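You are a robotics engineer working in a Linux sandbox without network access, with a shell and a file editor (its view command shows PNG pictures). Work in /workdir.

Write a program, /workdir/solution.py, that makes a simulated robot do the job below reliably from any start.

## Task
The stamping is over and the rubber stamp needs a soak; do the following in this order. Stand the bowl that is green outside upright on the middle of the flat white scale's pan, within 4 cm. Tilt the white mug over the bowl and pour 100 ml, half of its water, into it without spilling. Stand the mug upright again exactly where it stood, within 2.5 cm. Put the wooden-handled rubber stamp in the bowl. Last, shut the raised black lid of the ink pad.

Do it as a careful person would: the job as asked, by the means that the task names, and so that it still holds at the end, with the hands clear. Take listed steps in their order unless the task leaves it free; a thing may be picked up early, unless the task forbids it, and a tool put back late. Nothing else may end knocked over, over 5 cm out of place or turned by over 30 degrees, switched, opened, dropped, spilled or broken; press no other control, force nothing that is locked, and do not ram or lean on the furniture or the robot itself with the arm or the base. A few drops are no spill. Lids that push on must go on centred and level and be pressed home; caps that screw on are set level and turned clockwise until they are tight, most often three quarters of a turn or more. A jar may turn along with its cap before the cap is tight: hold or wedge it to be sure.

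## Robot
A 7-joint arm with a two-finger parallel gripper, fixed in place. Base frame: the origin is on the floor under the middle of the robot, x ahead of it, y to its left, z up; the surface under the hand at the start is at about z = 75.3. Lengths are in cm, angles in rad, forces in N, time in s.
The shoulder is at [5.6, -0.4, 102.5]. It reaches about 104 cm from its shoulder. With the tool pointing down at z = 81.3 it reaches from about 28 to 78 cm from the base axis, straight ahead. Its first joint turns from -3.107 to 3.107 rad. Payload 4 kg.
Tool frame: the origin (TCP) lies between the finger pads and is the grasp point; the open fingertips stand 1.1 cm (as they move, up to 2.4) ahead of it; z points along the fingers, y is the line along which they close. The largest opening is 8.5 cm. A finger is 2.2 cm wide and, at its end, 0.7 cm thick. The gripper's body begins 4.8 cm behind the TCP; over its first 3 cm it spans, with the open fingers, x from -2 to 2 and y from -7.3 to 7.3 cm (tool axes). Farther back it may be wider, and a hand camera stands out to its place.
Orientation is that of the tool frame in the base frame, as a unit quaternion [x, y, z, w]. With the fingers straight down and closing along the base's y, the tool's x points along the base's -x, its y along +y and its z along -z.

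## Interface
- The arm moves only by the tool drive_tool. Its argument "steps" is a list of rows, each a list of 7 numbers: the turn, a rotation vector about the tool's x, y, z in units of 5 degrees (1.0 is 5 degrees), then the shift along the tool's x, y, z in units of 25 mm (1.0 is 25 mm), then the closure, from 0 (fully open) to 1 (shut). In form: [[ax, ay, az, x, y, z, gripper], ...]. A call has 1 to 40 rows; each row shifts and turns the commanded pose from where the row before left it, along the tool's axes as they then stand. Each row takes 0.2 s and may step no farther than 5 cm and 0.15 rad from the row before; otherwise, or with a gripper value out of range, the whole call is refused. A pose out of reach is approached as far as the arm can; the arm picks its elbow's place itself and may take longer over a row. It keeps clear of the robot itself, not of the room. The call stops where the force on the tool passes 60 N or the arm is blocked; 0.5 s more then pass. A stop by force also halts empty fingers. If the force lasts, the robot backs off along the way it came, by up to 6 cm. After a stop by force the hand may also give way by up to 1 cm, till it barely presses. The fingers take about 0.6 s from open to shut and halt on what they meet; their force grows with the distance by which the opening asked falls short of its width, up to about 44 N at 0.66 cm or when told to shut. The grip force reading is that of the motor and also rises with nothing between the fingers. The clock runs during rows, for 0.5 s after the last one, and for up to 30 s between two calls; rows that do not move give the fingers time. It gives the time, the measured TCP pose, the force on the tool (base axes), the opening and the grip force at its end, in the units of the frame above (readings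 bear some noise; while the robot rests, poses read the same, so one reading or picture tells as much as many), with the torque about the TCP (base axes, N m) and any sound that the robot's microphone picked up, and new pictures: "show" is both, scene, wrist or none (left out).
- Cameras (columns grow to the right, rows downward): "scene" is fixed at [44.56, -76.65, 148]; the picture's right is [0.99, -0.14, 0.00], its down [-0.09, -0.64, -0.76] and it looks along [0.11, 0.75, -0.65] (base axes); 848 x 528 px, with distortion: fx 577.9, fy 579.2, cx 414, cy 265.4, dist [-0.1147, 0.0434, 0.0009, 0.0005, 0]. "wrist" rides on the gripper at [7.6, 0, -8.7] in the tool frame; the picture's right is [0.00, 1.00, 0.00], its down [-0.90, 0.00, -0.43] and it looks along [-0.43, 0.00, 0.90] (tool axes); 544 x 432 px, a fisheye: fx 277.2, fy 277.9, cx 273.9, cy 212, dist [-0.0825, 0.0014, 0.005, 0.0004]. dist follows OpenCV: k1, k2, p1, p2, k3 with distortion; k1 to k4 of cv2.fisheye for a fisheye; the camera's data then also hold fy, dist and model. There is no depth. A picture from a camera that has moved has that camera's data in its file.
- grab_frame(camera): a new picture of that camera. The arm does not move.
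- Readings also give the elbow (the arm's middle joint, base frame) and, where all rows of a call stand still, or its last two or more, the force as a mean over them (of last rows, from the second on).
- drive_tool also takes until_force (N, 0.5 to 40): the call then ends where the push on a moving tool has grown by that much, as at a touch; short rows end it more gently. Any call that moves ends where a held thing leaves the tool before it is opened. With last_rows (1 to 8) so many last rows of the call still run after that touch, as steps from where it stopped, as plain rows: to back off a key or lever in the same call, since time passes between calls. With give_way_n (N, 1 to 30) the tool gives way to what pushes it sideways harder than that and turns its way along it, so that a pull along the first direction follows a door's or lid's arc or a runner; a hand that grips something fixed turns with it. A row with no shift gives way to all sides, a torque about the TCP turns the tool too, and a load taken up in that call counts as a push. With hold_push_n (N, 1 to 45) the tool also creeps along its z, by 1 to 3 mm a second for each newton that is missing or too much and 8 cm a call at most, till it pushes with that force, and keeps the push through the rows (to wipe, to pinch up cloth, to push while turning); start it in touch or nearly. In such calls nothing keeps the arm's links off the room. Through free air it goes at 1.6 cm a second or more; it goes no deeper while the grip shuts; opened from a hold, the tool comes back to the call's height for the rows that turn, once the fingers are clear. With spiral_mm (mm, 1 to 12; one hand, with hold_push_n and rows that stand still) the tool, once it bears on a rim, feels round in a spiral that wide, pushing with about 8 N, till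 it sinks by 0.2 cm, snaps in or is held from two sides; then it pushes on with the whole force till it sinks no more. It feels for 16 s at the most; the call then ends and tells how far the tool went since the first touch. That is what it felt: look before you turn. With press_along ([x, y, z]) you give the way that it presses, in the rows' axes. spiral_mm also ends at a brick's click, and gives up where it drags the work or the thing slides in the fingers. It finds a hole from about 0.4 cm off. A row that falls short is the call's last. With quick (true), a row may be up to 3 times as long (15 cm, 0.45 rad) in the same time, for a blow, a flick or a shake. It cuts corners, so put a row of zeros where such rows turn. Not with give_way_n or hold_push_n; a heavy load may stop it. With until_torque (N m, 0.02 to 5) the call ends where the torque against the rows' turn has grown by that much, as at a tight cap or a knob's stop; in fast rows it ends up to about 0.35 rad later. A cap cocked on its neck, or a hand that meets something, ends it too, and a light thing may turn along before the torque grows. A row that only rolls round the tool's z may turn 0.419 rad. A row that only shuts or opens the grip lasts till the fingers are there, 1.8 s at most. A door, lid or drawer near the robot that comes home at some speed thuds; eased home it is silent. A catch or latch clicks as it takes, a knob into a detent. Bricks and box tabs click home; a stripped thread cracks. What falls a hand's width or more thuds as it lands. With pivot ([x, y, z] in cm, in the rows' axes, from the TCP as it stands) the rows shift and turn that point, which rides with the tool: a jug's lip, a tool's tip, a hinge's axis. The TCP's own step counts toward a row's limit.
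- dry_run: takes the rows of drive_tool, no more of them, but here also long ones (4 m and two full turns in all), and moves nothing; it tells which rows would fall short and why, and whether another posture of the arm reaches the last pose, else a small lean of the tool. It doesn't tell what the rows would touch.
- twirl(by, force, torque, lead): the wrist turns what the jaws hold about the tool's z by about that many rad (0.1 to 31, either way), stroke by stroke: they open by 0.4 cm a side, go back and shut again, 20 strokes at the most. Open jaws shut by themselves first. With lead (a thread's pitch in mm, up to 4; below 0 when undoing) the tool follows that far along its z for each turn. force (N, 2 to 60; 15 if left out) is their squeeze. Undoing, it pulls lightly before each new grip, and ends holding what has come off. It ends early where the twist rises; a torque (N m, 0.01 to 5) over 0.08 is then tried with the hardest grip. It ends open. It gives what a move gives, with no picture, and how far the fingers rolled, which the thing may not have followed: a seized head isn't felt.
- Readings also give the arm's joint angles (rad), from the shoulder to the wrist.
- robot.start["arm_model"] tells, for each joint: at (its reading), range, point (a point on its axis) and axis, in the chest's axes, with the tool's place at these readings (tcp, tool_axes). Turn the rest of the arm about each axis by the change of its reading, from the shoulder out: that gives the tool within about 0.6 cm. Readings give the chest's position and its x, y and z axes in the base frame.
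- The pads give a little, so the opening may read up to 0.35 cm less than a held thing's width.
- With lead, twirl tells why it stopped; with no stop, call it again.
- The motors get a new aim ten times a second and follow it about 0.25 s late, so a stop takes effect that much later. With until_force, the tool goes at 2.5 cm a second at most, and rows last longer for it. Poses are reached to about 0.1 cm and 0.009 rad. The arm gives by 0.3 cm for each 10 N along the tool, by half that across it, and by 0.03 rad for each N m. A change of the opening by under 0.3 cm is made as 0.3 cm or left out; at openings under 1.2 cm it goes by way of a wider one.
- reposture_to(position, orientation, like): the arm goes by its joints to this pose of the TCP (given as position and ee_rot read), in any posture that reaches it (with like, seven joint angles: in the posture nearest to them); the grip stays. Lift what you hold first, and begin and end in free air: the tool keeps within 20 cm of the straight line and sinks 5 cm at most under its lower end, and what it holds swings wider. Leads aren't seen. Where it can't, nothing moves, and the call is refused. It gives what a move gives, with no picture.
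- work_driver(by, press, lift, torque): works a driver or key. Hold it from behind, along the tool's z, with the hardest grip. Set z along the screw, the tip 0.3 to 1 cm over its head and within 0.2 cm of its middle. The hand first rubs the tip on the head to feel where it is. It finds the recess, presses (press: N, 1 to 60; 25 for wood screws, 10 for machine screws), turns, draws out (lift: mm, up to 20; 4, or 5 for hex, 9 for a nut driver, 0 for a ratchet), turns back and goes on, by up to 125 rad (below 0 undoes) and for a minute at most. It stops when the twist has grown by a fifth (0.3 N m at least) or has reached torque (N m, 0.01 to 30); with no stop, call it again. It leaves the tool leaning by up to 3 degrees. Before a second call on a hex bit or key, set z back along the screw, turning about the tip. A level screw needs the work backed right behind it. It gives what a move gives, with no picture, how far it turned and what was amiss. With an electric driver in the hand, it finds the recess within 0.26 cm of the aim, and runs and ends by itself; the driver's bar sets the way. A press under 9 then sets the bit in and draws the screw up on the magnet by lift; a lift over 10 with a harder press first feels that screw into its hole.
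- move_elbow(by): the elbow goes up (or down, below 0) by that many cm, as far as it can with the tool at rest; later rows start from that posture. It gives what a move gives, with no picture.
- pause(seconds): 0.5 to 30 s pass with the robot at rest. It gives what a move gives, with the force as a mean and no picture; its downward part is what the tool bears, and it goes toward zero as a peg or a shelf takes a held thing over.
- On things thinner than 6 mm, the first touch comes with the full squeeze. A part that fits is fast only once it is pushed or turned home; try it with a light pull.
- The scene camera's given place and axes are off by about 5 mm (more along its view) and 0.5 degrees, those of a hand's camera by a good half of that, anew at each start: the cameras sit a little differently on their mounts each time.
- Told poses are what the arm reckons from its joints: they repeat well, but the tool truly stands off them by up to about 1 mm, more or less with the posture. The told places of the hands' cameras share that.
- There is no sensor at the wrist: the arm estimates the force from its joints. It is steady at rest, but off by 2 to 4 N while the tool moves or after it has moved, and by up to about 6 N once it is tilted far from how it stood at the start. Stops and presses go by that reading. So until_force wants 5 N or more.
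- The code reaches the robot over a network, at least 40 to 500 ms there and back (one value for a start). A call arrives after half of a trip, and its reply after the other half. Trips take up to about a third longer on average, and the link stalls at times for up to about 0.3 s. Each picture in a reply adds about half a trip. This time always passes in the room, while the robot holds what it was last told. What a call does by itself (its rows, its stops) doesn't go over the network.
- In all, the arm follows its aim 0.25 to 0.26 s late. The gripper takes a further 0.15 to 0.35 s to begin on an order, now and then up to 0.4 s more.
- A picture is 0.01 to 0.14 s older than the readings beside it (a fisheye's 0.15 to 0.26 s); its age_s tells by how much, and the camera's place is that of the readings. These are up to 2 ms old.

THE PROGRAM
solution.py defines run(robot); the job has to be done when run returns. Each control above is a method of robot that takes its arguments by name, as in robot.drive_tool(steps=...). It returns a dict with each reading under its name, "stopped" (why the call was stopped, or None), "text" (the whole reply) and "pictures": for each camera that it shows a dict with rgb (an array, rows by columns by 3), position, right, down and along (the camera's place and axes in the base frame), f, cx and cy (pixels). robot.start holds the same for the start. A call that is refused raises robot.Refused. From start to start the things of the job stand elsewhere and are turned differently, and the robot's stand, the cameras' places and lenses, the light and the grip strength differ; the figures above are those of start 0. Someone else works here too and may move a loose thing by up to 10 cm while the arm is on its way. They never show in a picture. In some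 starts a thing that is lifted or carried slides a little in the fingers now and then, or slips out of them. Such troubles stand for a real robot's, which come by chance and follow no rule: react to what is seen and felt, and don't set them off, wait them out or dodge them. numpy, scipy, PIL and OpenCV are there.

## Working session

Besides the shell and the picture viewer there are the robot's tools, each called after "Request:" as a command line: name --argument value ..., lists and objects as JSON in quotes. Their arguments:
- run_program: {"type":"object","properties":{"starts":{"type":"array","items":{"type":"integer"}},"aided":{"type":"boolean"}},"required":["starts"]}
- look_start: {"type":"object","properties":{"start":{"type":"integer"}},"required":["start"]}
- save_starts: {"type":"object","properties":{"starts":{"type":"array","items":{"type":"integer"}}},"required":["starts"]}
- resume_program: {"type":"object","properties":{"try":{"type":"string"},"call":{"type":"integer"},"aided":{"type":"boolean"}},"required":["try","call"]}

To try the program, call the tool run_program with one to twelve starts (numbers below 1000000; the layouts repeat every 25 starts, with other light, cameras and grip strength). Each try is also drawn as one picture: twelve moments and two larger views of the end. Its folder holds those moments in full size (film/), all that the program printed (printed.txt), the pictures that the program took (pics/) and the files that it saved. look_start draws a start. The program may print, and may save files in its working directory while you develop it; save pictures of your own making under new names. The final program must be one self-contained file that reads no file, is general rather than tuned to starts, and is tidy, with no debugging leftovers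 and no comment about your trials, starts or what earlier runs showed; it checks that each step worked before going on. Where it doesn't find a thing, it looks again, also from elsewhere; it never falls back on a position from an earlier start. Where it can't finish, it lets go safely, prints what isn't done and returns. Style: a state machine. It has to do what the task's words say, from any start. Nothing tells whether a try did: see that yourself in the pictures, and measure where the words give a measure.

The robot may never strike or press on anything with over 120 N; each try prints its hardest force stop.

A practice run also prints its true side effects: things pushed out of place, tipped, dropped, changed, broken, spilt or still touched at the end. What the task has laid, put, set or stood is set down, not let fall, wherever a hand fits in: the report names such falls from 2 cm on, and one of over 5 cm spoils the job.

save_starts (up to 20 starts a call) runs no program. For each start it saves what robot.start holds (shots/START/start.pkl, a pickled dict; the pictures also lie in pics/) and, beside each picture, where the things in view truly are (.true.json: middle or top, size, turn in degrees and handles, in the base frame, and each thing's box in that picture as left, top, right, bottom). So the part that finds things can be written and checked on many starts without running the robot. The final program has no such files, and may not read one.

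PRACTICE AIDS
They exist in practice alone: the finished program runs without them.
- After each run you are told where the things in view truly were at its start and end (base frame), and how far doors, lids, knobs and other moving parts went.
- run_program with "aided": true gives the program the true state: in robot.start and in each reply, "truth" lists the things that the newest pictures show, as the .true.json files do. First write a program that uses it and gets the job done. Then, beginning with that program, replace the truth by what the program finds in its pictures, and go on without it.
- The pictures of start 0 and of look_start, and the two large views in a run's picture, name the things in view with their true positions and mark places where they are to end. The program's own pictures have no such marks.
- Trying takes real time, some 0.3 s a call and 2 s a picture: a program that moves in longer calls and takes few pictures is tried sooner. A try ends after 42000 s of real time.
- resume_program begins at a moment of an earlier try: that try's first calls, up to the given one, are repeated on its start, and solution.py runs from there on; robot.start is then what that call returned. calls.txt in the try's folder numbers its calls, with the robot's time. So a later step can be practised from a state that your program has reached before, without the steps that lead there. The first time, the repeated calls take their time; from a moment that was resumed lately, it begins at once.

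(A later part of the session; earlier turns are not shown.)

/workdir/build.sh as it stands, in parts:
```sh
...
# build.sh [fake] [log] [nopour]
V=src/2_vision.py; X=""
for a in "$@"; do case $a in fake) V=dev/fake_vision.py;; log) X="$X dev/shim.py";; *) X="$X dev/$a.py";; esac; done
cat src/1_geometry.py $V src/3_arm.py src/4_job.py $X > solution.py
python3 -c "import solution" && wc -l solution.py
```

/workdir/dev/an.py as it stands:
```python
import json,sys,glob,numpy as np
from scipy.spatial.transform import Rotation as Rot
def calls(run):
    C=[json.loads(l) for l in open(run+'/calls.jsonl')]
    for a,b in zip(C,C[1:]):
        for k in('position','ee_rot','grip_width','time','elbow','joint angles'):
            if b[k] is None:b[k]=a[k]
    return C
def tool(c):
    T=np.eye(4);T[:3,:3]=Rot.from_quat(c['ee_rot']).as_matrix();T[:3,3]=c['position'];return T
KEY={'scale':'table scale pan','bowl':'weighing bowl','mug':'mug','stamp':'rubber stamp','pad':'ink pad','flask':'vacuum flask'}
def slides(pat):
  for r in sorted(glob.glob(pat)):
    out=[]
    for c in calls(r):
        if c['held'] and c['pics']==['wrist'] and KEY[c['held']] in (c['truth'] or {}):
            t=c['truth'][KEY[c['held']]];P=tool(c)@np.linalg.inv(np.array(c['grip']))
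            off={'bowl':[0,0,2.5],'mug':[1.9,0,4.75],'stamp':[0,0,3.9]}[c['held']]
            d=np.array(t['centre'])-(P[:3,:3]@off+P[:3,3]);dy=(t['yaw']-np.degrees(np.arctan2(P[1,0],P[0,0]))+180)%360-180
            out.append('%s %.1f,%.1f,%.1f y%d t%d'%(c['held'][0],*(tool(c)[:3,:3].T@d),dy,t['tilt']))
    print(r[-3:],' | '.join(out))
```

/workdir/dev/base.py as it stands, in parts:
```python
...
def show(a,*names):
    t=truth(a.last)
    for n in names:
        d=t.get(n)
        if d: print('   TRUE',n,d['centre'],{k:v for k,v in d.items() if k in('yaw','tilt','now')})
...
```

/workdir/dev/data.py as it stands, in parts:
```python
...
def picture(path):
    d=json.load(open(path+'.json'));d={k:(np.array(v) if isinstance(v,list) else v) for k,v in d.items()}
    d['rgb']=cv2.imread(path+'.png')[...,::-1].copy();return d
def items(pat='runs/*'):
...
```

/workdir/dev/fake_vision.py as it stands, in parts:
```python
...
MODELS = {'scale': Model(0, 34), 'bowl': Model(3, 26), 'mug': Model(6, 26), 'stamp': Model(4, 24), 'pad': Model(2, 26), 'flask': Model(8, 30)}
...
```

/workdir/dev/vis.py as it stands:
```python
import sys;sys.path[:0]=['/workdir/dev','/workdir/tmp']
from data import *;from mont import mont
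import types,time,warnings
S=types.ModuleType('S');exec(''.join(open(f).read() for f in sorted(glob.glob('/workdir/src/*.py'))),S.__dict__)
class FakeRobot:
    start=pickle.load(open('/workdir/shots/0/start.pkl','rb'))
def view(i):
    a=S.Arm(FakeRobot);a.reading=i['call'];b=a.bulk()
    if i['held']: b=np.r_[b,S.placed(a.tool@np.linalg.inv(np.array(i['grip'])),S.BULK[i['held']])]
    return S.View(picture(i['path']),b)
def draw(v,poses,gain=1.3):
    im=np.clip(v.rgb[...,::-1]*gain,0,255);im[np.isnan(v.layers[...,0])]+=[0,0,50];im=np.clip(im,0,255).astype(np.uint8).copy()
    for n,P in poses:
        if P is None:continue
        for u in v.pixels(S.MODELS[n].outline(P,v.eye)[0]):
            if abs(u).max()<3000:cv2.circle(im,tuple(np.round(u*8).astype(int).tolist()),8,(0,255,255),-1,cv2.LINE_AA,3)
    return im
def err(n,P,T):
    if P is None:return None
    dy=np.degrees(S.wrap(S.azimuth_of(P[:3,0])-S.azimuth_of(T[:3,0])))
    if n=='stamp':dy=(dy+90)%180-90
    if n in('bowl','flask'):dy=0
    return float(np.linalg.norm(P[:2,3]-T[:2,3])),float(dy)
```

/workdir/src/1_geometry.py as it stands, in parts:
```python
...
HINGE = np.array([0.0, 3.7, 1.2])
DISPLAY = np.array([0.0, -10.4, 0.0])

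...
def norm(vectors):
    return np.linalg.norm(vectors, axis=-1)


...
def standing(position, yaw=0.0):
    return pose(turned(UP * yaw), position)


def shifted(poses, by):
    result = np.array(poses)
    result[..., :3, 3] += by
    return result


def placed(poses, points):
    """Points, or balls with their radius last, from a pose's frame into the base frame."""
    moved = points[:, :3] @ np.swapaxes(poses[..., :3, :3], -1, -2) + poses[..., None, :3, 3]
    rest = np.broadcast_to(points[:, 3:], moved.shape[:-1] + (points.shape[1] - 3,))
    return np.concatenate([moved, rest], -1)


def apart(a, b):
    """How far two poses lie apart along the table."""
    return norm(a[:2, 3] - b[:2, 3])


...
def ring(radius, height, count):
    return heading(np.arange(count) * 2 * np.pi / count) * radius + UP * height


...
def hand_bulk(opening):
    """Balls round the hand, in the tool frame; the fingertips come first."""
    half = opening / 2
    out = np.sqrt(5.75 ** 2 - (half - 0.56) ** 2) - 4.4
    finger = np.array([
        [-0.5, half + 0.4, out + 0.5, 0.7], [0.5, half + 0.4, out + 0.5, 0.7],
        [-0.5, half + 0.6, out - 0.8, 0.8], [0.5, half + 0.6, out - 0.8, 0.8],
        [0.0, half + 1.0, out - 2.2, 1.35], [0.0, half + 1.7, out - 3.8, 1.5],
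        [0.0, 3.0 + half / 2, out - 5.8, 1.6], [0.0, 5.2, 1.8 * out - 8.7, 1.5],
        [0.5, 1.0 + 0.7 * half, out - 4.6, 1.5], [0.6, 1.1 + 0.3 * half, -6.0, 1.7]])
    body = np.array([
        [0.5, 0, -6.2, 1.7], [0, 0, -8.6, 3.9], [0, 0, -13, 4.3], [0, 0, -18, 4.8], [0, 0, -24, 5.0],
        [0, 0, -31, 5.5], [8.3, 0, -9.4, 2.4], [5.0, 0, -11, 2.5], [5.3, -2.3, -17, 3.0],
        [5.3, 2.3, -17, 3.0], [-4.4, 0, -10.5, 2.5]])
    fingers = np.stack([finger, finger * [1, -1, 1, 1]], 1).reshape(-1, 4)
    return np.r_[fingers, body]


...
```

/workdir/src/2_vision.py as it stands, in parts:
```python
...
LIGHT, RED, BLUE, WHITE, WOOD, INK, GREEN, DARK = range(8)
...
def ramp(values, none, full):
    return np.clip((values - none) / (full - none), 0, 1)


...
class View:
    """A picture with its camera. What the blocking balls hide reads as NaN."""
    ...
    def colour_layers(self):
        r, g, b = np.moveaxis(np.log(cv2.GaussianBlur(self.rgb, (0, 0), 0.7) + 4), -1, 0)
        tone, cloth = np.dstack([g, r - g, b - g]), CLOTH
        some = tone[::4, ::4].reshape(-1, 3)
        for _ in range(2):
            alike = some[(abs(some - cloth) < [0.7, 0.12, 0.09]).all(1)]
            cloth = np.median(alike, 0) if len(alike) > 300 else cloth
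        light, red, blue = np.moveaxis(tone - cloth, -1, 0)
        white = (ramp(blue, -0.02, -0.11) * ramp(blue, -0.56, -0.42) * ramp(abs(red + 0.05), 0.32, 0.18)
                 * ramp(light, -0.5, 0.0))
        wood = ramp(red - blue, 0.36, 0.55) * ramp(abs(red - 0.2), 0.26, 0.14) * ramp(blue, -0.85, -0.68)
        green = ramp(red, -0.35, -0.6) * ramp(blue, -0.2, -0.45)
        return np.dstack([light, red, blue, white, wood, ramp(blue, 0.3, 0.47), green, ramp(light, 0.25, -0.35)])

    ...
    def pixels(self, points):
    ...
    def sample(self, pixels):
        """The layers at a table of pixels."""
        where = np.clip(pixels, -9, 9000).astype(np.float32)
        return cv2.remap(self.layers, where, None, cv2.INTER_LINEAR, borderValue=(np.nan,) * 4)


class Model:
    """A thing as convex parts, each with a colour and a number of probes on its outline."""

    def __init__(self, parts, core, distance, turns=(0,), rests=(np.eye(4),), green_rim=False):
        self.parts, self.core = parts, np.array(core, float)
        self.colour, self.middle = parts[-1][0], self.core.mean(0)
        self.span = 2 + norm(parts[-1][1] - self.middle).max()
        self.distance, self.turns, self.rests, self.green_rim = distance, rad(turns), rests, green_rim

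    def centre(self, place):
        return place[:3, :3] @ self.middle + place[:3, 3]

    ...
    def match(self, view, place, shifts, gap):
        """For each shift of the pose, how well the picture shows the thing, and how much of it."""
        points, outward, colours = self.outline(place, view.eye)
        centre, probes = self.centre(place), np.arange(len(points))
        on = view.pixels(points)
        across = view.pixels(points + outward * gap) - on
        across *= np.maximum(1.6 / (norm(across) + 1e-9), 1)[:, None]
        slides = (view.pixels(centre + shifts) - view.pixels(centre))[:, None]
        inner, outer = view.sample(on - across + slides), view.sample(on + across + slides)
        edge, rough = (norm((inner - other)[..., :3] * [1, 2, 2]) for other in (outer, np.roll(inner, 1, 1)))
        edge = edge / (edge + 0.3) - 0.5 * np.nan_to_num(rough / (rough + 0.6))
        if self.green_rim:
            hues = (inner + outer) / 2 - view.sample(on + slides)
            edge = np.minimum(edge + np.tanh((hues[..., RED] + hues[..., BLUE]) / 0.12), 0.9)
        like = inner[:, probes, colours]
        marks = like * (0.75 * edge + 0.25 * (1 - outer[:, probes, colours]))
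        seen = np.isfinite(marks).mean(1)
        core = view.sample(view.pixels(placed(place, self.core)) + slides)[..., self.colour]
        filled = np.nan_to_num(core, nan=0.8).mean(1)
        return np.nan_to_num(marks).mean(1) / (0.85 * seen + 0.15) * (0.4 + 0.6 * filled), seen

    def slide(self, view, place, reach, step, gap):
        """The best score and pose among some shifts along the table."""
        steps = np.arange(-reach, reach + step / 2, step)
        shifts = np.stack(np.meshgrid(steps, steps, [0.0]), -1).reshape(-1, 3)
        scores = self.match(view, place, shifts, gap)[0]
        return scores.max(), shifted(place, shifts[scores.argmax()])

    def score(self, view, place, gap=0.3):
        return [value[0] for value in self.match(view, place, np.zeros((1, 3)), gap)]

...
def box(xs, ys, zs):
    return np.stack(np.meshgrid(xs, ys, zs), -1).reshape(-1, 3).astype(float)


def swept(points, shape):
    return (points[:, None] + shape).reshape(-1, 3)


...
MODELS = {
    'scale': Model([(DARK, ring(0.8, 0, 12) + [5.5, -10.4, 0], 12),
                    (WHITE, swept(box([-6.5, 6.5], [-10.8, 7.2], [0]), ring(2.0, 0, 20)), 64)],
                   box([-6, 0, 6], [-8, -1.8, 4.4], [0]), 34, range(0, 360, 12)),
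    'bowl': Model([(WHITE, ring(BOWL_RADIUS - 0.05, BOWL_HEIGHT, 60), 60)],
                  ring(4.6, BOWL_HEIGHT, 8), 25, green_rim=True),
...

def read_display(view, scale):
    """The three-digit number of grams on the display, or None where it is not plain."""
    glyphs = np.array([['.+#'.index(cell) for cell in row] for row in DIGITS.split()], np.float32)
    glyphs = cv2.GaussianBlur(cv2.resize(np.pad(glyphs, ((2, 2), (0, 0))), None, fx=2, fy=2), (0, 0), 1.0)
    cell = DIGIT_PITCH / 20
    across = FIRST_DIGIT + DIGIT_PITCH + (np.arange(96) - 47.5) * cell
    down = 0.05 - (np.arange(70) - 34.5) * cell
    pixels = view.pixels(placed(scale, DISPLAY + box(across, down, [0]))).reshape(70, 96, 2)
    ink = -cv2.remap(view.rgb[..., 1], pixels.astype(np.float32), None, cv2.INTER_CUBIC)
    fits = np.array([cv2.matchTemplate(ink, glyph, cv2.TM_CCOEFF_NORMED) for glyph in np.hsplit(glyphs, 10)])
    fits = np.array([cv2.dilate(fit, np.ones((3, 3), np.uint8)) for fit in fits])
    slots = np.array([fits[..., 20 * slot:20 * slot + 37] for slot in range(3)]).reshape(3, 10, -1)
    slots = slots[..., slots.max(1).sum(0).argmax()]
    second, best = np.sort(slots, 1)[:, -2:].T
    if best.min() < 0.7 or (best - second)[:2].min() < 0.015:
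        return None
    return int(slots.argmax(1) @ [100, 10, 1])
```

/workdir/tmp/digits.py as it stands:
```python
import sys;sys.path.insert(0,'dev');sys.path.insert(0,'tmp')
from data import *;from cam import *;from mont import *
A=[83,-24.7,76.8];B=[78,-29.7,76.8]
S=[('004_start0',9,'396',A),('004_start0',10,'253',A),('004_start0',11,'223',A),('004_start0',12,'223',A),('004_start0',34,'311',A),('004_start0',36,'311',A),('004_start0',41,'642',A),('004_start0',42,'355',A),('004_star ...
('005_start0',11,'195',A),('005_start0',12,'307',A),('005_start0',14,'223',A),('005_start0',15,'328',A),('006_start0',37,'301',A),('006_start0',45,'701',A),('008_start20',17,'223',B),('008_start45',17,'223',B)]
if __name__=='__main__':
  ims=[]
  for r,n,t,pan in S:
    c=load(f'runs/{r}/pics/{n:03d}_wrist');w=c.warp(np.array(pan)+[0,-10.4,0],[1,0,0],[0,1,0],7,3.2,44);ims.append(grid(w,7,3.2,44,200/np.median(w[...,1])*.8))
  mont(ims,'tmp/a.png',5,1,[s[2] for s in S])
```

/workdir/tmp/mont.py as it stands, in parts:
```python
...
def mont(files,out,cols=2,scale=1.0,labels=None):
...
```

```bash
cd /workdir && cat > tmp/show.py <<'E'
import sys;sys.path.insert(0,'dev')
from vis import *
I=items();ims=[];L=[]
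for a in sys.argv[3:]:
    r,n=a.split('.');cam='scene' if n.endswith('s') else 'wrist';n=int(n.rstrip('s'))
    i=[i for i in I if i['run'].endswith('start'+r) and i['n']==n and i['cam']==cam][-1];v=view(i)
    P={k:np.array(p) for k,p in (i['call'].get('places') or {}).items()} if os.environ.get('OWN') else i['poses']
    ims.append(draw(v,P.items()));L.append(a+' '+str(i['state']))
mont(ims,'tmp/a.png',int(sys.argv[1]),float(sys.argv[2]),L)
E
python3 tmp/show.py 2 1 206.11 206.37 206.7 201.7
```

```text
(no output)
```

View /workdir/tmp/a.png

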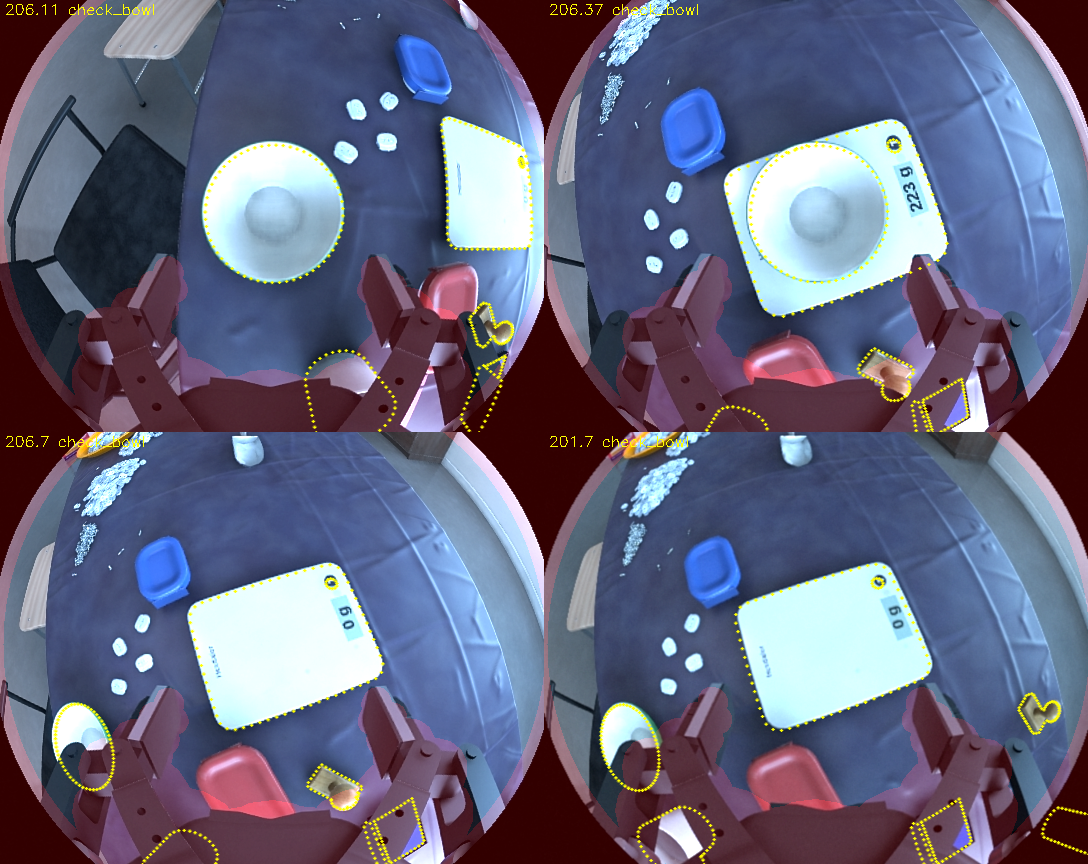

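```bash
cd /workdir && python3 - <<'E'
p='src/2_vision.py';s=open(p).read()
s=s.replace("""                 * ramp(light, -0.5, 0.0))
""","""                 * ramp(light, -0.5, 0.0))
        white = np.maximum(white, ramp(np.min([r, g, b], 0), 5.15, 5.3))
""")
s=s.replace("rests=(np.eye(4),), green_rim=False):","rests=(np.eye(4),), green_rim=False, panel=None):")
s=s.replace("self.distance, self.turns, self.rests, self.green_rim = distance, rad(turns), rests, green_rim",
"self.distance, self.turns, self.rests = distance, rad(turns), rests\n        self.green_rim, self.panel = green_rim, panel")
old=s[s.index("        core = view.sample(view.pixels(placed(place, self.core))"):s.index("    def slide(")]
new='''        core = view.sample(view.pixels(placed(place, self.core)) + slides)
        filled = np.nan_to_num(core[..., self.colour], nan=0.8).mean(1)
        scores = np.nan_to_num(marks).mean(1) / (0.85 * seen + 0.15) * (0.4 + 0.6 * filled)
        if self.panel is not None:
            panel = view.sample(view.pixels(placed(place, self.panel)) + slides)[..., LIGHT]
            darker = panel[:, 1::2].mean(1) - panel[:, ::2].mean(1)
            scores *= 0.9 + 0.2 * np.nan_to_num(ramp(darker, 0.0, 0.3), nan=0.5)
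        return scores, seen

'''
s=s.replace(old,new)
old=s[s.index("    'scale': Model("):s.index("    'bowl': Model(")]
new="""    'scale': Model([(WHITE, swept(box([-6.5, 6.5], [-10.8, 7.2], [0]), ring(2.0, 0, 20)), 64)],
                   box([-6, 0, 6], [-8, -1.8, 4.4], [0]), 34, range(0, 360, 12),
                   panel=swept(np.r_[DISPLAY + box([-1, 0, 1], [0], [0]), BUTTON + ring(0.5, 0, 3)],
                               box([0], [0, 2.0], [0]))),
"""
s=s.replace(old,new)
open(p,'w').write(s)
p='src/1_geometry.py';s=open(p).read()
s=s.replace("DISPLAY = np.array([0.0, -10.4, 0.0])","DISPLAY, BUTTON = np.array([0.0, -10.4, 0.0]), np.array([5.5, -10.4, 0.0])")
s=s.replace("[0.0, 3.0 + half / 2, out - 5.8, 1.6],","[0.6, half + 2.2, out - 3.3, 1.1], [0.0, 3.0 + half / 2, out - 5.8, 1.6],\n       ")
open(p,'w').write(s)
E
export OMP_NUM_THREADS=1; python3 tmp/ev2.py scale,bowl; python3 - <<'E'
import sys;sys.path.insert(0,'/workdir/dev')
from data import *
I=items('runs/009_start200')
print([(i['n'],i['state'],i['held']) for i in I if i['cam']=='wrist'])
for r in sorted(glob.glob('/workdir/runs/009*')):
    print(r[-3:],[round(c['grip_width'],2) for c in calls(r) if c['held']=='mug' and c['call']=='drive_tool'])
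E
```

```text
scale 200.7 86/75 e0.5 y0 | 200.35 79/74 e0.5 y0 | 201.7 87/75 e0.4 y0 | 201.33 80/67 e0.4 y0 | 203.7 89/76 e0.4 y0 | 203.33 81/72 e0.4 y0 | 205.7 89/00 e0.4 y0 | 205.33 86/00 e0.4 y0 | 206.7 84/71 e0.2 y0 | 206.33 74/63 e0.1 y0 | 207.7 86/77 e0.5 y0 | 207.35 76/73 e0.5 y0 | 208.11 88/78 e0.1 y0 | 208.37 80/77 e0.2 y0 | 212.15 88/00 e0.4 y0 | 212.41 85/00 e0.4 y0 | !213.15 87/00 e0.6 y0 | 213.41 85/00 e0.6 y0 | 218.11 87/76 e0.3 y0 | 218.37 81/74 e0.3 y0 | 220.7 88/79 e0.4 y0 | 220.33 82/77 e0.4 y0 | 222.7 89/76 e0.2 y0 | 222.33 81/71 e0.2 y0
bowl 200.11 83/00 e0.5 y0 | !200.39 70/00 e0.6 y0 | 201.11 80/00 e0.4 y0 | 201.37 66/00 e0.4 y0 | 203.11 82/00 e0.4 y0 | 203.37 69/27 e0.5 y0 | 205.11 83/00 e0.5 y0 | 205.37 65/27 e0.4 y0 | 206.11 57/00 e0.3 y0 | 206.37 51/00 e0.3 y0 | !207.11 86/00 e0.7 y0 | !207.39 68/29 e0.6 y0 | 208.15 85/00 e0.1 y0 | 208.41 69/00 e0.1 y0 | 212.19 82/00 e0.4 y0 | 212.45 65/00 e0.3 y0 | !213.19 83/00 e0.7 y0 | 213.45 65/00 e0.6 y0 | 218.15 81/00 e0.1 y0 | 218.41 68/00 e0.3 y0 | 220.11 85/00 e0.3 y0 | 220.37 67/00 e0.3 y0 | 222.11 78/00 e0.1 y0 | 222.37 65/31 e0.1 y0
mug 
stamp 
pad 
flask 
[(0, None, None), (3, 'survey', None), (7, 'check_bowl', None), (11, 'check_bowl', None), (16, 'pick_bowl', None), (19, 'pick_bowl', None), (25, 'place_bowl', 'bowl'), (35, 'check_bowl', None), (39, 'check_bowl', None), (43, 'check_mug', None), (48, 'pick_mug', None), (51, 'pick_mug', None), (59, 'weigh', 'mug'), (63, 'pour', 'mug'), (73, 'weigh', 'mug'), (84, 'check_mug', None), (88, 'check_stamp', None), (93, 'pick_stamp', None), (96, 'pick_stamp', None), (103, 'place_stamp', 'stamp'), (111, 'check_stamp', None), (115, 'check_lid', None), (118, 'check_lid', None), (122, 'shut_lid', None), (130, 'check_lid', None), (133, 'review', None)]
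200 [0.9, 0.86, 0.86, 0.86, 0.82, 0.82, 0.82, 0.82, 0.82, 0.82, 0.7, 0.7]
201 [0.85, 0.85, 0.85, 0.85, 0.85, 0.85, 0.85, 0.85, 0.85, 0.85, 0.85, 0.85]
203 [0.87, 0.87, 0.87, 0.87, 0.87, 0.87, 0.87, 0.87, 0.87, 0.87, 0.87, 0.87]
205 [0.96, 0.96, 0.96, 0.96, 0.96, 0.96, 0.96, 0.96, 0.88, 0.88, 0.88, 0.88]
206 [0.77, 0.77, 0.77, 0.77, 0.77, 0.77, 0.77, 0.77, 0.77, 0.77, 0.77, 0.77]
207 [0.97, 0.97, 0.97, 0.97, 0.97, 0.97, 0.97, 0.97, 0.97, 0.97, 0.97, 0.97]
208 [0.96, 0.96, 0.96, 0.96, 0.96, 0.96, 0.96, 0.96, 0.96, 0.96, 0.96, 0.96]
212 [0.94, 0.94, 0.94, 0.94, 0.94, 0.94, 0.94, 0.94, 0.94, 0.94, 0.94, 0.94]
213 [0.0, 0.92, 0.92, 0.92, 0.92, 0.8, 0.8, 0.8, 0.8, 0.8, 0.8, 0.8, 0.8]
218 [0.83, 0.83, 0.83, 0.83, 0.83, 0.83, 0.83, 0.83, 0.8, 0.8, 0.8, 0.8]
220 [0.82, 0.82, 0.82, 0.82, 0.82, 0.82, 0.82, 0.82, 0.82, 0.82, 0.82, 0.82]
222 [0.92, 0.92, 0.92, 0.92, 0.88, 0.88, 0.88, 0.88, 0.88, 0.88, 0.88, 0.88]
```

```bash
cd /workdir && python3 tmp/show.py 4 0.72 200.16 200.19 200.25 200.48 200.51 200.59 200.63 200.93 200.96 200.103 200.122 200.130
```

```text
(no output)
```

View /workdir/tmp/a.png

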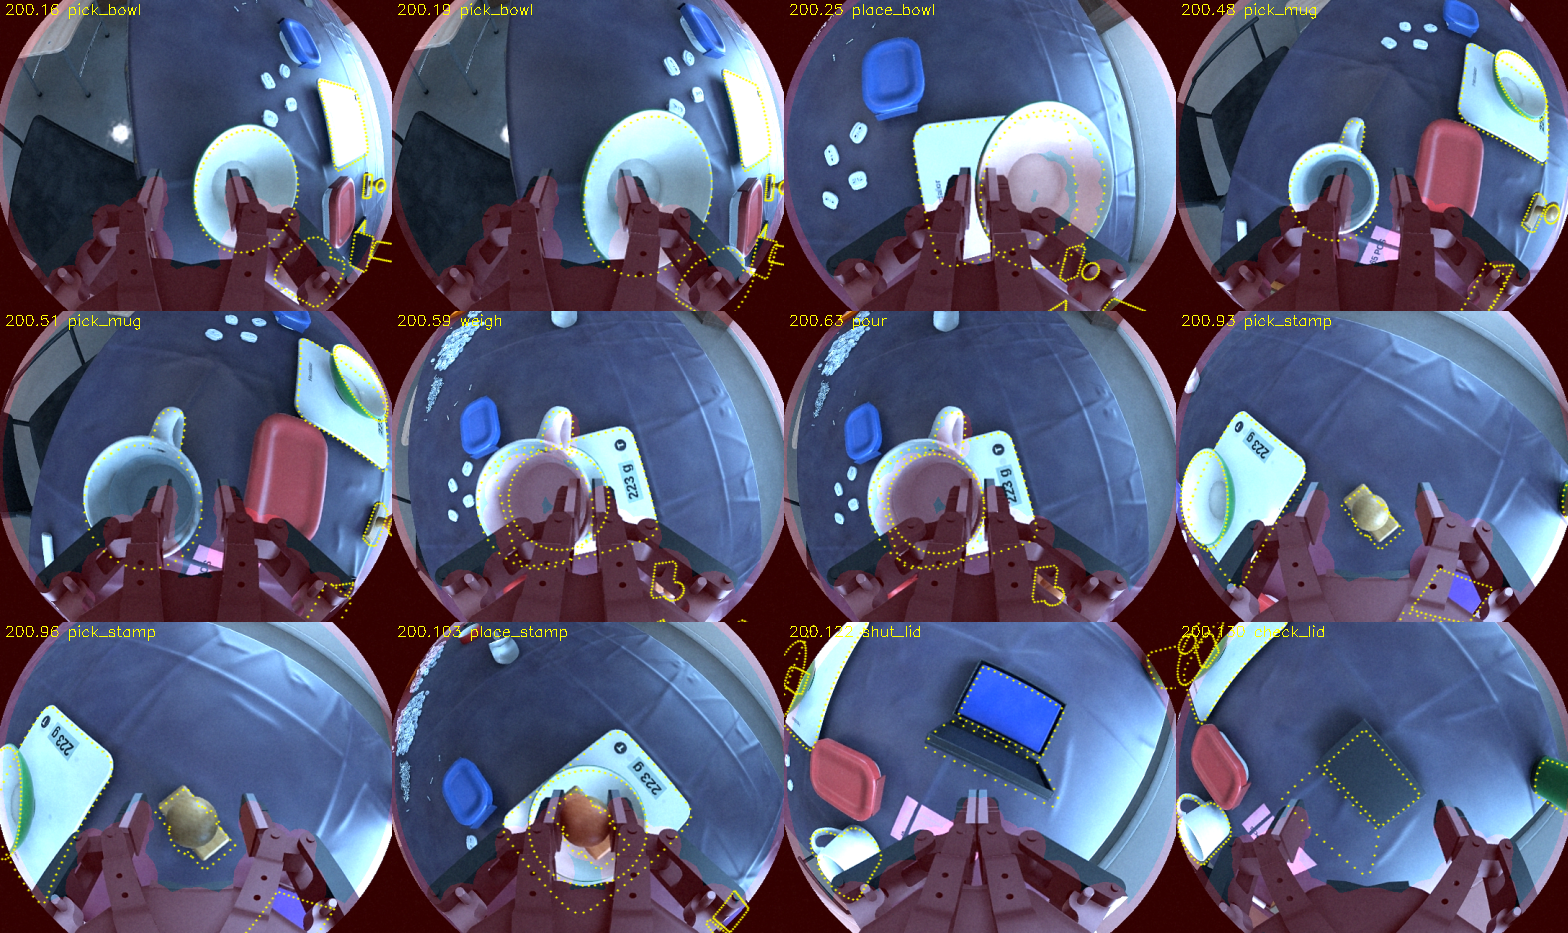

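```bash
cd /workdir && cat > tmp/ev3.py <<'E'
import sys;sys.path.insert(0,'dev')
from vis import *
from multiprocessing import Pool
cv2.setNumThreads(1)
I=[i for i in items(sys.argv[1] if len(sys.argv)>1 else 'runs/*') if i['cam']=='wrist']
TG={'pick_bowl':'bowl','pick_mug':'mug','pick_stamp':'stamp','place_bowl':'scale','place_stamp':'bowl','shut_lid':'pad','weigh':'scale','pour':'bowl'}
def one(r):
    est={};out=[]
    for i in I:
        if i['run']!=r:continue
        v=view(i)
        if i['state'] in TG:
            n=TG[i['state']];m=S.MODELS[n];T=i['poses'][n]
            P=m.fit(v,est[n],1.8);sc,seen=m.score(v,P)
            out.append((i['state'],'%s %02d/%02d d%.1f e%.1f'%(r[-3:],sc*100,seen*100,S.apart(P,est[n]),S.apart(P,T))))
            if i['state'].startswith('pick'):est[n]=P
        elif str(i['state']).startswith('check'):
            for n,m in S.MODELS.items():
                T=i['poses'][n]
                if T is not None and np.linalg.norm(v.pixels(m.centre(T))-v.centre)<25 and (n!='bowl' or i['state']=='check_bowl'): est[n]=m.fit(v,T,1.5)
    return out
with Pool(2) as p: R=sum(p.map(one,sorted({i['run'] for i in I})),[])
for s in TG: print(s,' | '.join(t for k,t in R if k==s))
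E
export OMP_NUM_THREADS=1; time python3 tmp/ev3.py
```

```text
pick_bowl 200 77/75 d0.2 e0.6 | 200 73/78 d0.1 e0.6 | 201 80/73 d0.1 e0.5 | 201 74/78 d0.1 e0.5 | 203 81/71 d0.2 e0.3 | 203 70/76 d0.0 e0.3 | 205 80/75 d0.2 e0.6 | 205 72/78 d0.1 e0.5 | 206 64/73 d0.4 e0.3 | 206 38/75 d0.2 e0.5 | 207 73/73 d0.2 e0.5 | 207 45/76 d0.2 e0.4 | 208 79/73 d0.1 e0.1 | 208 69/76 d0.1 e0.1 | 212 79/73 d0.1 e0.4 | 212 76/76 d0.1 e0.3 | 213 76/75 d0.2 e0.6 | 213 69/78 d0.1 e0.6 | 218 78/73 d0.2 e0.3 | 218 76/78 d0.2 e0.2 | 220 80/73 d0.0 e0.3 | 220 77/73 d0.1 e0.4 | 222 64/73 d0.2 e0.3 | 222 52/76 d0.0 e0.3
pick_mug 200 66/80 d0.2 e0.7 | 200 58/82 d0.0 e0.7 | 201 64/69 d0.6 e0.6 | 201 55/61 d0.2 e0.6 | 203 66/71 d0.2 e0.3 | 203 57/67 d0.2 e0.2 | 205 63/75 d0.5 e0.5 | 205 61/80 d0.1 e0.5 | 206 64/72 d0.3 e0.3 | 206 55/72 d0.2 e0.5 | 207 63/75 d0.1 e0.7 | 207 57/80 d0.1 e0.7 | 208 65/49 d0.0 e0.2 | 208 62/59 d0.1 e0.1 | 212 62/77 d0.7 e0.6 | 212 63/80 d0.3 e0.3 | 213 65/75 d0.5 e0.6 | 213 62/80 d0.1 e0.5 | 213 62/77 d0.4 e0.6 | 213 55/80 d0.1 e0.6 | 218 65/58 d0.0 e0.2 | 218 61/62 d0.1 e0.1 | 220 69/70 d0.2 e0.3 | 220 64/62 d0.1 e0.2 | 222 59/56 d0.4 e0.2 | 222 53/61 d0.0 e0.2
pick_stamp 200 67/100 d0.2 e0.6 | 200 72/97 d0.0 e0.6 | 201 73/100 d0.0 e0.4 | 201 66/91 d0.1 e0.5 | 203 70/100 d0.2 e0.4 | 203 70/100 d0.0 e0.3 | 205 66/100 d0.0 e0.2 | 205 47/100 d0.1 e0.0 | 206 73/100 d0.1 e0.2 | 206 66/100 d0.0 e0.2 | 207 69/100 d0.4 e0.6 | 207 61/100 d0.1 e0.7 | 208 69/100 d0.0 e0.1 | 208 59/100 d0.2 e0.1 | 212 59/100 d0.1 e0.2 | 212 54/100 d0.2 e0.3 | 213 76/100 d0.0 e0.6 | 213 53/100 d0.2 e0.6 | 218 63/100 d0.2 e0.3 | 218 62/86 d0.1 e0.2 | 220 69/100 d0.2 e0.2 | 220 61/97 d0.2 e0.4 | 222 68/100 d0.2 e0.1 | 222 66/100 d0.0 e0.1
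place_bowl 200 54/40 d0.1 e0.4 | 201 64/51 d0.1 e0.6 | 203 70/50 d0.2 e0.2 | 205 56/35 d0.2 e0.3 | 206 60/50 d0.2 e0.3 | 207 55/37 d0.1 e0.4 | 208 53/35 d0.1 e0.2 | 212 53/35 d0.1 e0.3 | 213 58/35 d0.2 e0.5 | 218 53/42 d0.1 e0.2 | 220 67/50 d0.1 e0.3 | 222 55/42 d0.2 e0.2
place_stamp 200 59/56 d0.2 e0.6 | 201 57/63 d0.2 e0.4 | 203 54/53 d0.1 e0.4 | 205 62/75 d0.0 e0.5 | 206 46/63 d0.2 e0.4 | 207 55/53 d0.2 e0.4 | 208 55/51 d0.0 e0.1 | 212 57/70 d0.1 e0.2 | 213 52/75 d0.3 e0.3 | 218 57/61 d0.1 e0.2 | 220 57/60 d0.0 e0.4 | 222 46/56 d0.1 e0.3
shut_lid 200 53/100 d0.4 e0.3 | 201 57/100 d0.1 e0.1 | 203 53/100 d0.1 e0.4 | 205 28/56 d0.4 e1.0 | 206 59/100 d0.2 e0.3 | 207 43/100 d0.2 e0.4 | 208 53/100 d0.3 e0.3 | 212 27/54 d0.6 e1.0 | 213 27/56 d0.9 e1.2 | 218 56/100 d0.2 e0.5 | 220 46/100 d0.2 e0.4 | 222 55/100 d0.1 e0.0
weigh 200 54/37 d0.1 e0.5 | 200 56/35 d0.1 e0.4 | 201 63/46 d0.2 e0.6 | 201 65/43 d0.1 e0.5 | 203 71/54 d0.0 e0.3 | 203 70/54 d0.1 e0.4 | 205 50/35 d0.1 e0.5 | 205 49/35 d0.1 e0.5 | 206 71/54 d0.3 e0.4 | 206 70/54 d0.3 e0.4 | 207 50/39 d0.2 e0.5 | 207 49/39 d0.2 e0.6 | 208 56/43 d0.2 e0.1 | 208 55/43 d0.2 e0.2 | 212 59/46 d0.4 e0.5 | 212 60/46 d0.3 e0.5 | 213 58/45 d0.3 e0.6 | 213 59/45 d0.2 e0.6 | 218 62/45 d0.1 e0.3 | 218 60/46 d0.1 e0.3 | 220 67/60 d0.1 e0.3 | 220 66/60 d0.1 e0.3 | 222 58/50 d0.2 e0.2 | 222 54/57 d0.2 e0.3
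pour 200 49/40 d3.1 e3.4 | 201 46/23 d2.5 e2.4 | 203 47/36 d2.8 e3.0 | 205 50/35 d3.0 e3.4 | 206 40/35 d0.2 e0.4 | 207 47/35 d3.1 e3.6 | 208 36/26 d3.0 e3.1 | 212 50/33 d3.2 e3.5 | 213 43/25 d2.5 e3.0 | 218 48/31 d2.7 e2.9 | 220 38/28 d0.1 e0.3 | 222 30/25 d1.9 e1.9
real	0m12.761s
user	0m22.892s
sys	0m0.545s
```

```bash
cd /workdir && cat > tmp/ev4.py <<'E'
import sys;sys.path.insert(0,'dev')
from vis import *
import digits
src=open('src/2_vision.py').read();src=src[src.index('def read_display'):].replace('def read_display','def rd').replace("    if best.min() < 0.7","    return int(slots.argmax(1) @ [100, 10, 1]),best,best-second\n    if best.min() < 0.7")
exec(src,S.__dict__)
m=S.MODELS['scale']
for r,n,t,pan in digits.S:
    v=S.View(picture(f'runs/{r}/pics/{n:03d}_wrist'),np.zeros((0,4)));P=S.standing(np.array(pan));
    g,b,d=S.rd(v,P);print(r[:3],n,t,g,'' if g==int(t) else 'WRONG',b.round(2),d.round(2))
for i in items():
    if i['cam']=='wrist' and i['state']=='weigh':
        v=view(i);g,b,d=S.rd(v,i['poses']['scale']);print(i['run'][-3:],g,b.round(2),d.round(2),end=' | ')
E
export OMP_NUM_THREADS=1; time python3 tmp/ev4.py
```

```text
004 9 396 396  [0.95 0.95 0.95] [0.13 0.15 0.12]
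004 10 253 253  [0.95 0.94 0.96] [0.25 0.17 0.13]
004 11 223 223  [0.97 0.98 0.98] [0.26 0.26 0.14]
004 12 223 223  [0.97 0.97 0.95] [0.25 0.25 0.13]
004 34 311 311  [0.97 0.97 0.97] [0.13 0.34 0.36]
004 36 311 311  [0.96 0.97 0.97] [0.12 0.33 0.33]
004 41 642 642  [0.98 0.97 0.96] [0.13 0.42 0.25]
004 42 355 355  [0.97 0.97 0.96] [0.15 0.16 0.16]
004 43 356 356  [0.96 0.96 0.98] [0.13 0.14 0.12]
005 11 195 195  [0.94 0.95 0.94] [0.33 0.15 0.16]
005 12 307 307  [0.93 0.96 0.97] [0.13 0.14 0.27]
005 14 223 223  [0.97 0.96 0.96] [0.24 0.23 0.14]
005 15 328 328  [0.96 0.97 0.96] [0.12 0.25 0.15]
006 37 301 301  [0.95 0.98 0.98] [0.13 0.15 0.32]
006 45 701 701  [0.97 0.98 0.97] [0.25 0.15 0.37]
008 17 223 223  [0.97 0.97 0.95] [0.24 0.24 0.13]
008 17 223 223  [0.96 0.95 0.97] [0.24 0.24 0.14]
200 223 [0.97 0.96 0.94] [0.25 0.25 0.15] | 200 223 [0.95 0.95 0.94] [0.23 0.23 0.13] | 201 223 [0.98 0.98 0.97] [0.26 0.26 0.14] | 201 223 [0.97 0.96 0.97] [0.25 0.24 0.15] | 203 223 [0.97 0.97 0.96] [0.25 0.27 0.16] | 203 223 [0.98 0.98 0.96] [0.25 0.25 0.12] | 205 134 [0.39 0.69 0.38] [0.03 0.18 0.01] | 205 134 [0.41 0.75 0.37] [0.03 0.2  0.03] | 206 223 [0.95 0.94 0.95] [0.23 0.24 0.14] | 206 223 [0.96 0.95 0.95] [0.25 0.23 0.14] | 207 888 [0.51 0.62 0.62] [0.   0.01 0.02] | 207 888 [0.52 0.61 0.61] [0.01 0.   0.03] | 208 747 [0.59 0.5  0.16] [0.29 0.13 0.12] | 208 777 [0.65 0.56 0.17] [0.28 0.07 0.09] | 212 331 [0.22 0.21 0.43] [0.05 0.07 0.17] | 212 479 [0.44 0.16 0.28] [0.04 0.16 0.  ] | 213 723 [0.28 0.46 0.49] [0.05 0.13 0.16] | 213 723 [0.24 0.38 0.72] [0.03 0.1  0.22] | 218 223 [0.98 0.98 0.95] [0.25 0.25 0.12] | 218 223 [0.97 0.97 0.97] [0.26 0.26 0.15] | 220 444 [0.32 0.77 0.52] [0.16 0.35 0.04] | 220 441 [0.42 0.68 0.6 ] [0.25 0.22 0.07] | 222 777 [0.31 0.32 0.29] [0.01 0.21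 0.19] | 222 777 [0.34 0.41 0.19] [0.22 0.17 0.11] | 
real	0m3.111s
user	0m2.874s
sys	0m0.155s
```

```bash
cd /workdir
cat > tmp/ev5.py <<'E'
import sys;sys.path.insert(0,'dev')
from vis import *
m=S.MODELS['mug']
for i in items(sys.argv[1] if len(sys.argv)>1 else 'runs/*'):
    if i['cam']=='wrist' and i['held']=='mug':
        v=view(dict(i,held=None));T=tool(i['call']);P=T@np.linalg.inv(np.array(i['grip']))
        sh=S.box([0],np.arange(-0.9,1,0.3),np.arange(-1.0,2.5,0.25));t=time.time()
        sc=np.array([m.score(v,S.shifted(P,T[:3,:3]@s))[0] for s in sh]);b=sc.argmax()
        print(i['run'][-3:],i['state'][0],'%.1f %.1f'%tuple(sh[b,1:]),'%02d/%02d'%(100*sc[b],100*sc[abs(sh[:,2]-sh[b,2])>.7].max()),end=' | ')
print(time.time()-t)
E
export OMP_NUM_THREADS=1; python3 tmp/ev5.py; python3 - <<'E'
import sys;sys.path.insert(0,'/workdir/dev')
from data import *
for r in sorted(glob.glob('/workdir/runs/009*')):
    C=calls(r);o=[]
    for a,c in zip(C,C[1:]):
        if c['opt'].get('until_force') and (c['held'] or c['state']=='shut_lid'): o.append('%s%s z%.1f f%.0f>%.0f'%((c['held'] or 'lid')[0],'*' if c['stopped'] else '',c['position'][2]-75,(a['ft_force'] or [0,0,0])[2],c['ft_force'][2]))
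    print(r[-3:],' | '.join(o))
E
```

```text
200 w -0.9 1.5 48/44 | 200 p -0.9 1.2 49/44 | 200 w -0.6 1.0 47/43 | 201 w -0.3 0.8 47/41 | 201 p -0.0 0.5 48/42 | 201 w -0.0 0.5 47/42 | 203 w -0.6 0.8 40/39 | 203 p -0.6 0.5 48/42 | 203 w -0.6 0.8 40/39 | 205 w 0.3 0.5 52/45 | 205 p 0.3 0.5 59/58 | 205 w 0.3 0.5 51/45 | 206 w -0.9 0.5 48/38 | 206 p -0.9 0.5 47/37 | 206 w -0.9 0.5 49/41 | 207 w -0.6 1.2 52/46 | 207 p -0.6 1.2 54/50 | 207 w -0.6 1.2 52/47 | 208 w 0.3 0.2 47/40 | 208 p 0.3 0.0 45/37 | 208 w -0.0 0.0 45/40 | 212 w -0.0 0.0 41/38 | 212 p 0.3 0.5 61/45 | 212 w -0.0 0.2 41/38 | 213 w -0.0 0.2 42/37 | 213 p -0.0 0.8 62/52 | 213 w -0.0 0.5 39/38 | 218 w -0.0 0.0 49/44 | 218 p -0.3 0.2 50/37 | 218 w -0.3 0.2 49/39 | 220 w 0.3 -0.2 40/37 | 220 p 0.3 0.2 29/26 | 220 w 0.3 -0.2 38/37 | 222 w 0.6 0.0 45/37 | 222 p 0.9 0.5 40/33 | 222 w 0.6 0.2 43/39 | 0.11387348175048828
200 b* z7.8 f-2>0 | b* z7.8 f0>1 | b* z7.8 f1>0 | m* z9.9 f-6>-3 | s z9.2 f0>4 | l z7.4 f0>1 | l z5.3 f1>1 | l* z4.9 f1>2
201 b* z6.7 f-2>-1 | m* z9.4 f-6>-4 | s* z9.3 f-1>-0 | l z7.5 f0>-1 | l z5.3 f-1>1 | l* z5.0 f1>1
203 b* z6.6 f-2>1 | m* z9.3 f-5>-2 | s z9.2 f0>4 | l z7.5 f0>-0 | l z5.2 f-0>2 | l* z5.0 f2>1
205 b* z6.9 f-0>-2 | m* z9.7 f-4>-1 | s* z9.2 f-0>1 | l z7.4 f0>-1 | l z5.2 f-1>4 | l* z4.9 f4>7
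206 b* z6.7 f-2>-3 | m* z9.5 f-6>-4 | s* z9.2 f0>0 | l z7.4 f0>1 | l z5.2 f1>3 | l* z5.0 f3>1
207 b* z8.2 f-2>-0 | b* z8.2 f-0>1 | b* z8.2 f1>0 | m* z9.5 f-5>-3 | s z9.2 f0>3 | l z7.5 f0>-0 | l z5.2 f-0>1 | l* z5.0 f1>1
208 b* z6.9 f-3>-0 | m* z9.4 f-5>-1 | s z9.1 f1>5 | l z7.4 f0>1 | l z5.2 f1>2 | l* z5.0 f2>2
212 b* z6.7 f-1>-1 | m* z9.5 f-4>-1 | s* z9.2 f0>1 | l z7.5 f0>0 | l z5.2 f0>0 | l* z4.9 f0>2
213 b* z6.6 f-2>-1 | m* z9.9 f-6>-1 | s* z9.4 f1>-0 | l z7.5 f0>-0 | l z5.3 f-0>2 | l* z5.0 f2>2
218 b* z6.6 f-2>2 | m* z9.7 f-4>-1 | s* z9.2 f-0>0 | l z7.4 f0>1 | l z5.3 f1>1 | l* z5.0 f1>2
220 b* z6.6 f-3>0 | m* z9.4 f-4>-2 | s z9.2 f1>4 | l z7.5 f0>1 | l z5.2 f1>2 | l* z5.0 f2>1
222 b* z6.7 f-2>-1 | m* z9.4 f-5>-4 | s z9.3 f1>6 | l z7.5 f0>-0 | l z5.2 f-0>3 | l* z5.0 f3>2
```

```bash
cd /workdir && python3 - <<'E'
import sys;sys.path.insert(0,'/workdir/dev')
from data import *
slides('/workdir/runs/009*')
for r in sorted(glob.glob('/workdir/runs/009*')):
    C=calls(r);o=[]
    for a,c in zip(C,C[1:]):
        if c['held'] and (not a['held']): o.append('| %s %.2f'%(c['held'][0],a['grip_width']))
        if c['held'] and abs(a['grip_width']-c['grip_width'])>.015: o.append('%s:%.2f'%(c['state'][:4],c['grip_width']))
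    print(r[-3:],' '.join(o))
E
cat runs/009_start200/printed.txt | head; grep -n -i -E "slid|slip" runs/009_start*/calls.txt | head
```

```text
200 b 0.7,0.4,-0.2 y4 t6 | m 0.1,-0.2,0.0 y2 t2 | m 0.0,-0.2,0.1 y2 t3 | m 0.1,-0.2,0.1 y3 t3 | s 0.0,0.0,0.1 y0 t0
201 b 0.7,-0.4,-0.1 y-6 t7 | m 0.0,0.0,0.1 y0 t1 | m 0.0,0.1,0.0 y0 t0 | m -0.0,0.0,0.0 y0 t1 | s -0.1,0.0,0.0 y0 t0
203 b 0.8,-0.3,-0.1 y-6 t7 | m -0.0,0.1,-0.1 y0 t1 | m 0.1,0.1,-0.2 y-1 t0 | m -0.1,0.0,-0.0 y-1 t1 | s 0.0,0.1,0.1 y0 t0
205 b 0.5,-0.5,0.1 y-5 t6 | m -0.1,-0.0,-0.1 y-4 t1 | m -0.1,0.1,-0.2 y-4 t1 | m -0.1,0.0,-0.1 y-3 t1 | s -0.0,0.0,-0.0 y0 t0
206 b 0.7,-0.3,0.2 y-6 t4 | m 0.1,-0.0,0.1 y0 t1 | m 0.1,0.0,0.1 y0 t1 | m 0.1,-0.1,0.0 y0 t1 | s 0.1,-0.0,0.0 y0 t1
207 b -0.0,-0.1,1.6 y9 t1 | m -0.1,-0.1,-0.1 y4 t1 | m -0.1,-0.2,-0.1 y4 t1 | m -0.1,-0.1,-0.1 y4 t1 | s 0.1,0.0,-0.0 y1 t0
208 b 0.7,0.3,0.2 y6 t5 | m 0.0,-0.1,0.1 y0 t1 | m -0.1,-0.0,0.1 y0 t1 | m -0.1,-0.1,0.0 y0 t1 | s 0.0,0.0,-0.0 y0 t0
212 b 0.6,0.3,0.1 y4 t2 | m -0.1,0.0,-0.0 y-2 t1 | m -0.1,0.0,-0.0 y-1 t1 | m -0.1,-0.0,-0.0 y-2 t1 | s -0.0,0.1,-0.0 y0 t1
213 b 0.5,-0.4,-0.0 y-2 t3 | m -0.2,-0.3,-0.1 y0 t1 | m -0.2,-0.3,-0.1 y0 t2 | m 0.0,-0.3,0.2 y0 t3 | s -0.0,-0.1,0.3 y0 t1
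218 b 0.6,0.4,-0.1 y4 t5 | m 0.1,0.2,0.0 y1 t1 | m 0.1,0.2,0.0 y1 t1 | m 0.1,0.2,0.1 y1 t1 | s 0.0,0.1,0.1 y0 t1
220 b 0.7,-0.4,-0.1 y-5 t6 | m 0.0,0.0,0.1 y1 t1 | m 0.0,0.1,0.1 y1 t1 | m 0.1,0.1,0.0 y2 t1 | s 0.1,-0.0,-0.1 y0 t0
222 b 0.6,0.4,-0.2 y4 t7 | m 0.1,0.1,0.0 y1 t1 | m 0.1,0.1,0.0 y0 t1 | m 0.0,0.1,-0.0 y0 t1 | s -0.0,-0.0,0.1 y0 t0
200 | b 1.05 plac:0.43 | m 0.90 weig:0.86 pour:0.82 retu:0.70 | s 3.04 plac:3.08
201 | b 1.00 | m 0.85 | s 3.04 plac:3.08 plac:3.04
203 | b 1.04 | m 0.87 | s 3.08
205 | b 1.09 plac:0.96 plac:0.99 | m 0.96 retu:0.88 | s 3.07
206 | b 1.08 | m 0.80 weig:0.77 | s 3.04
207 | b 0.99 plac:0.37 | m 0.97 | s 3.08
208 | b 1.02 | m 0.99 weig:0.96 | s 3.04
212 | b 1.15 | m 0.94 | s 3.13
213 | b 1.11 | m 0.97 weig:0.00 | m 0.92 pour:0.80 | s 3.13
218 | b 1.09 | m 0.83 retu:0.80 | s 3.07
220 | b 1.05 | m 0.82 | s 3.13
222 | b 1.04 | m 0.92 pour:0.88 | s 3.08
Done; the scale showed 100 ml.
```

```bash
cd /workdir && python3 - <<'E'
import sys;sys.path.insert(0,'/workdir/dev')
from data import *
import collections
cnt=collections.Counter()
for r in sorted(glob.glob('/workdir/runs/009*')):
    for c in calls(r):
        if c['stopped']: cnt[str(c['stopped'])[:90]]+=1
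        if c['stopped'] and 'left' in str(c['stopped']): print(c['text'])
        if c['text'] and 'sound' in c['text'] and c['state']=='shut_lid' : cnt[[l for l in c['text'].split('\n') if 'sound' in l][0]]+=1
print(cnt)
print(sorted({round(c['grip_width'],2) for r in glob.glob('/workdir/runs/009*') for c in calls(r) if c['state']=='shut_lid'})[:8])
E
```

```text
time: 96.7
position: [83.83, 23.37, 93.45]
ee_rot: [0.827, 0.433, 0.318, -0.165]
ft_force: [-0.9, 0.5, -1.3]
torque: [0.31, -0.24, 0.27]
grip_width: 0.0
gripper_force: 19.2
joint angles: [-0.141, 1.131, -0.789, 0.787, 0.201, 0.836, 0.803]
elbow: [43.4, -6.0, 120.78]
joints allow a turn about the tool's z of: [4.363, -2.443]
chest position: [-0.01, 0.01, 102.48]
chest axes: [[1.0, 0.0, 0.0], [0.0, 1.0, 0.0], [0.0, 0.0, 1.0]]
stopped in row 7: the held thing left the tool; the commanded pose is now the measured one
Counter({'stopped in row 14: the force on the tool changed by as much as was asked; the commanded po': 9, 'stopped in row 6: the force on the tool changed by as much as was asked; the commanded pos': 7, 'stopped in row 13: the force on the tool changed by as much as was asked; the commanded po': 7, 'stopped in row 15: the force on the tool changed by as much as was asked; the commanded po': 4, 'stopped in row 7: the force on the tool changed by as much as was asked; the commanded pos': 4, 'stopped in row 4: the force on the tool changed by as much as was asked; the commanded pos': 3, 'stopped in row 16: the force on the tool changed by as much as was asked; the commanded po': 3, 'stopped in row 9: the force on the tool changed by as much as was asked; the commanded pos': 2, 'stopped in row 5: the force on the tool changed by as much as was asked; the commanded pos': 2, 'stopped in row 11: the force on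 the tool changed by as much as was asked; the commanded po': 2, 'stopped in row 10: the force on the tool changed by as much as was asked; the commanded po': 1, 'stopped in row 17: the force on the tool changed by as much as was asked; the commanded po': 1, 'stopped in row 7: the held thing left the tool; the commanded pose is now the measured one': 1, 'stopped in row 12: the force on the tool changed by as much as was asked; the commanded po': 1})
[0.0, 8.46, 8.48, 8.49, 8.5, 8.51, 8.52, 8.53]
```

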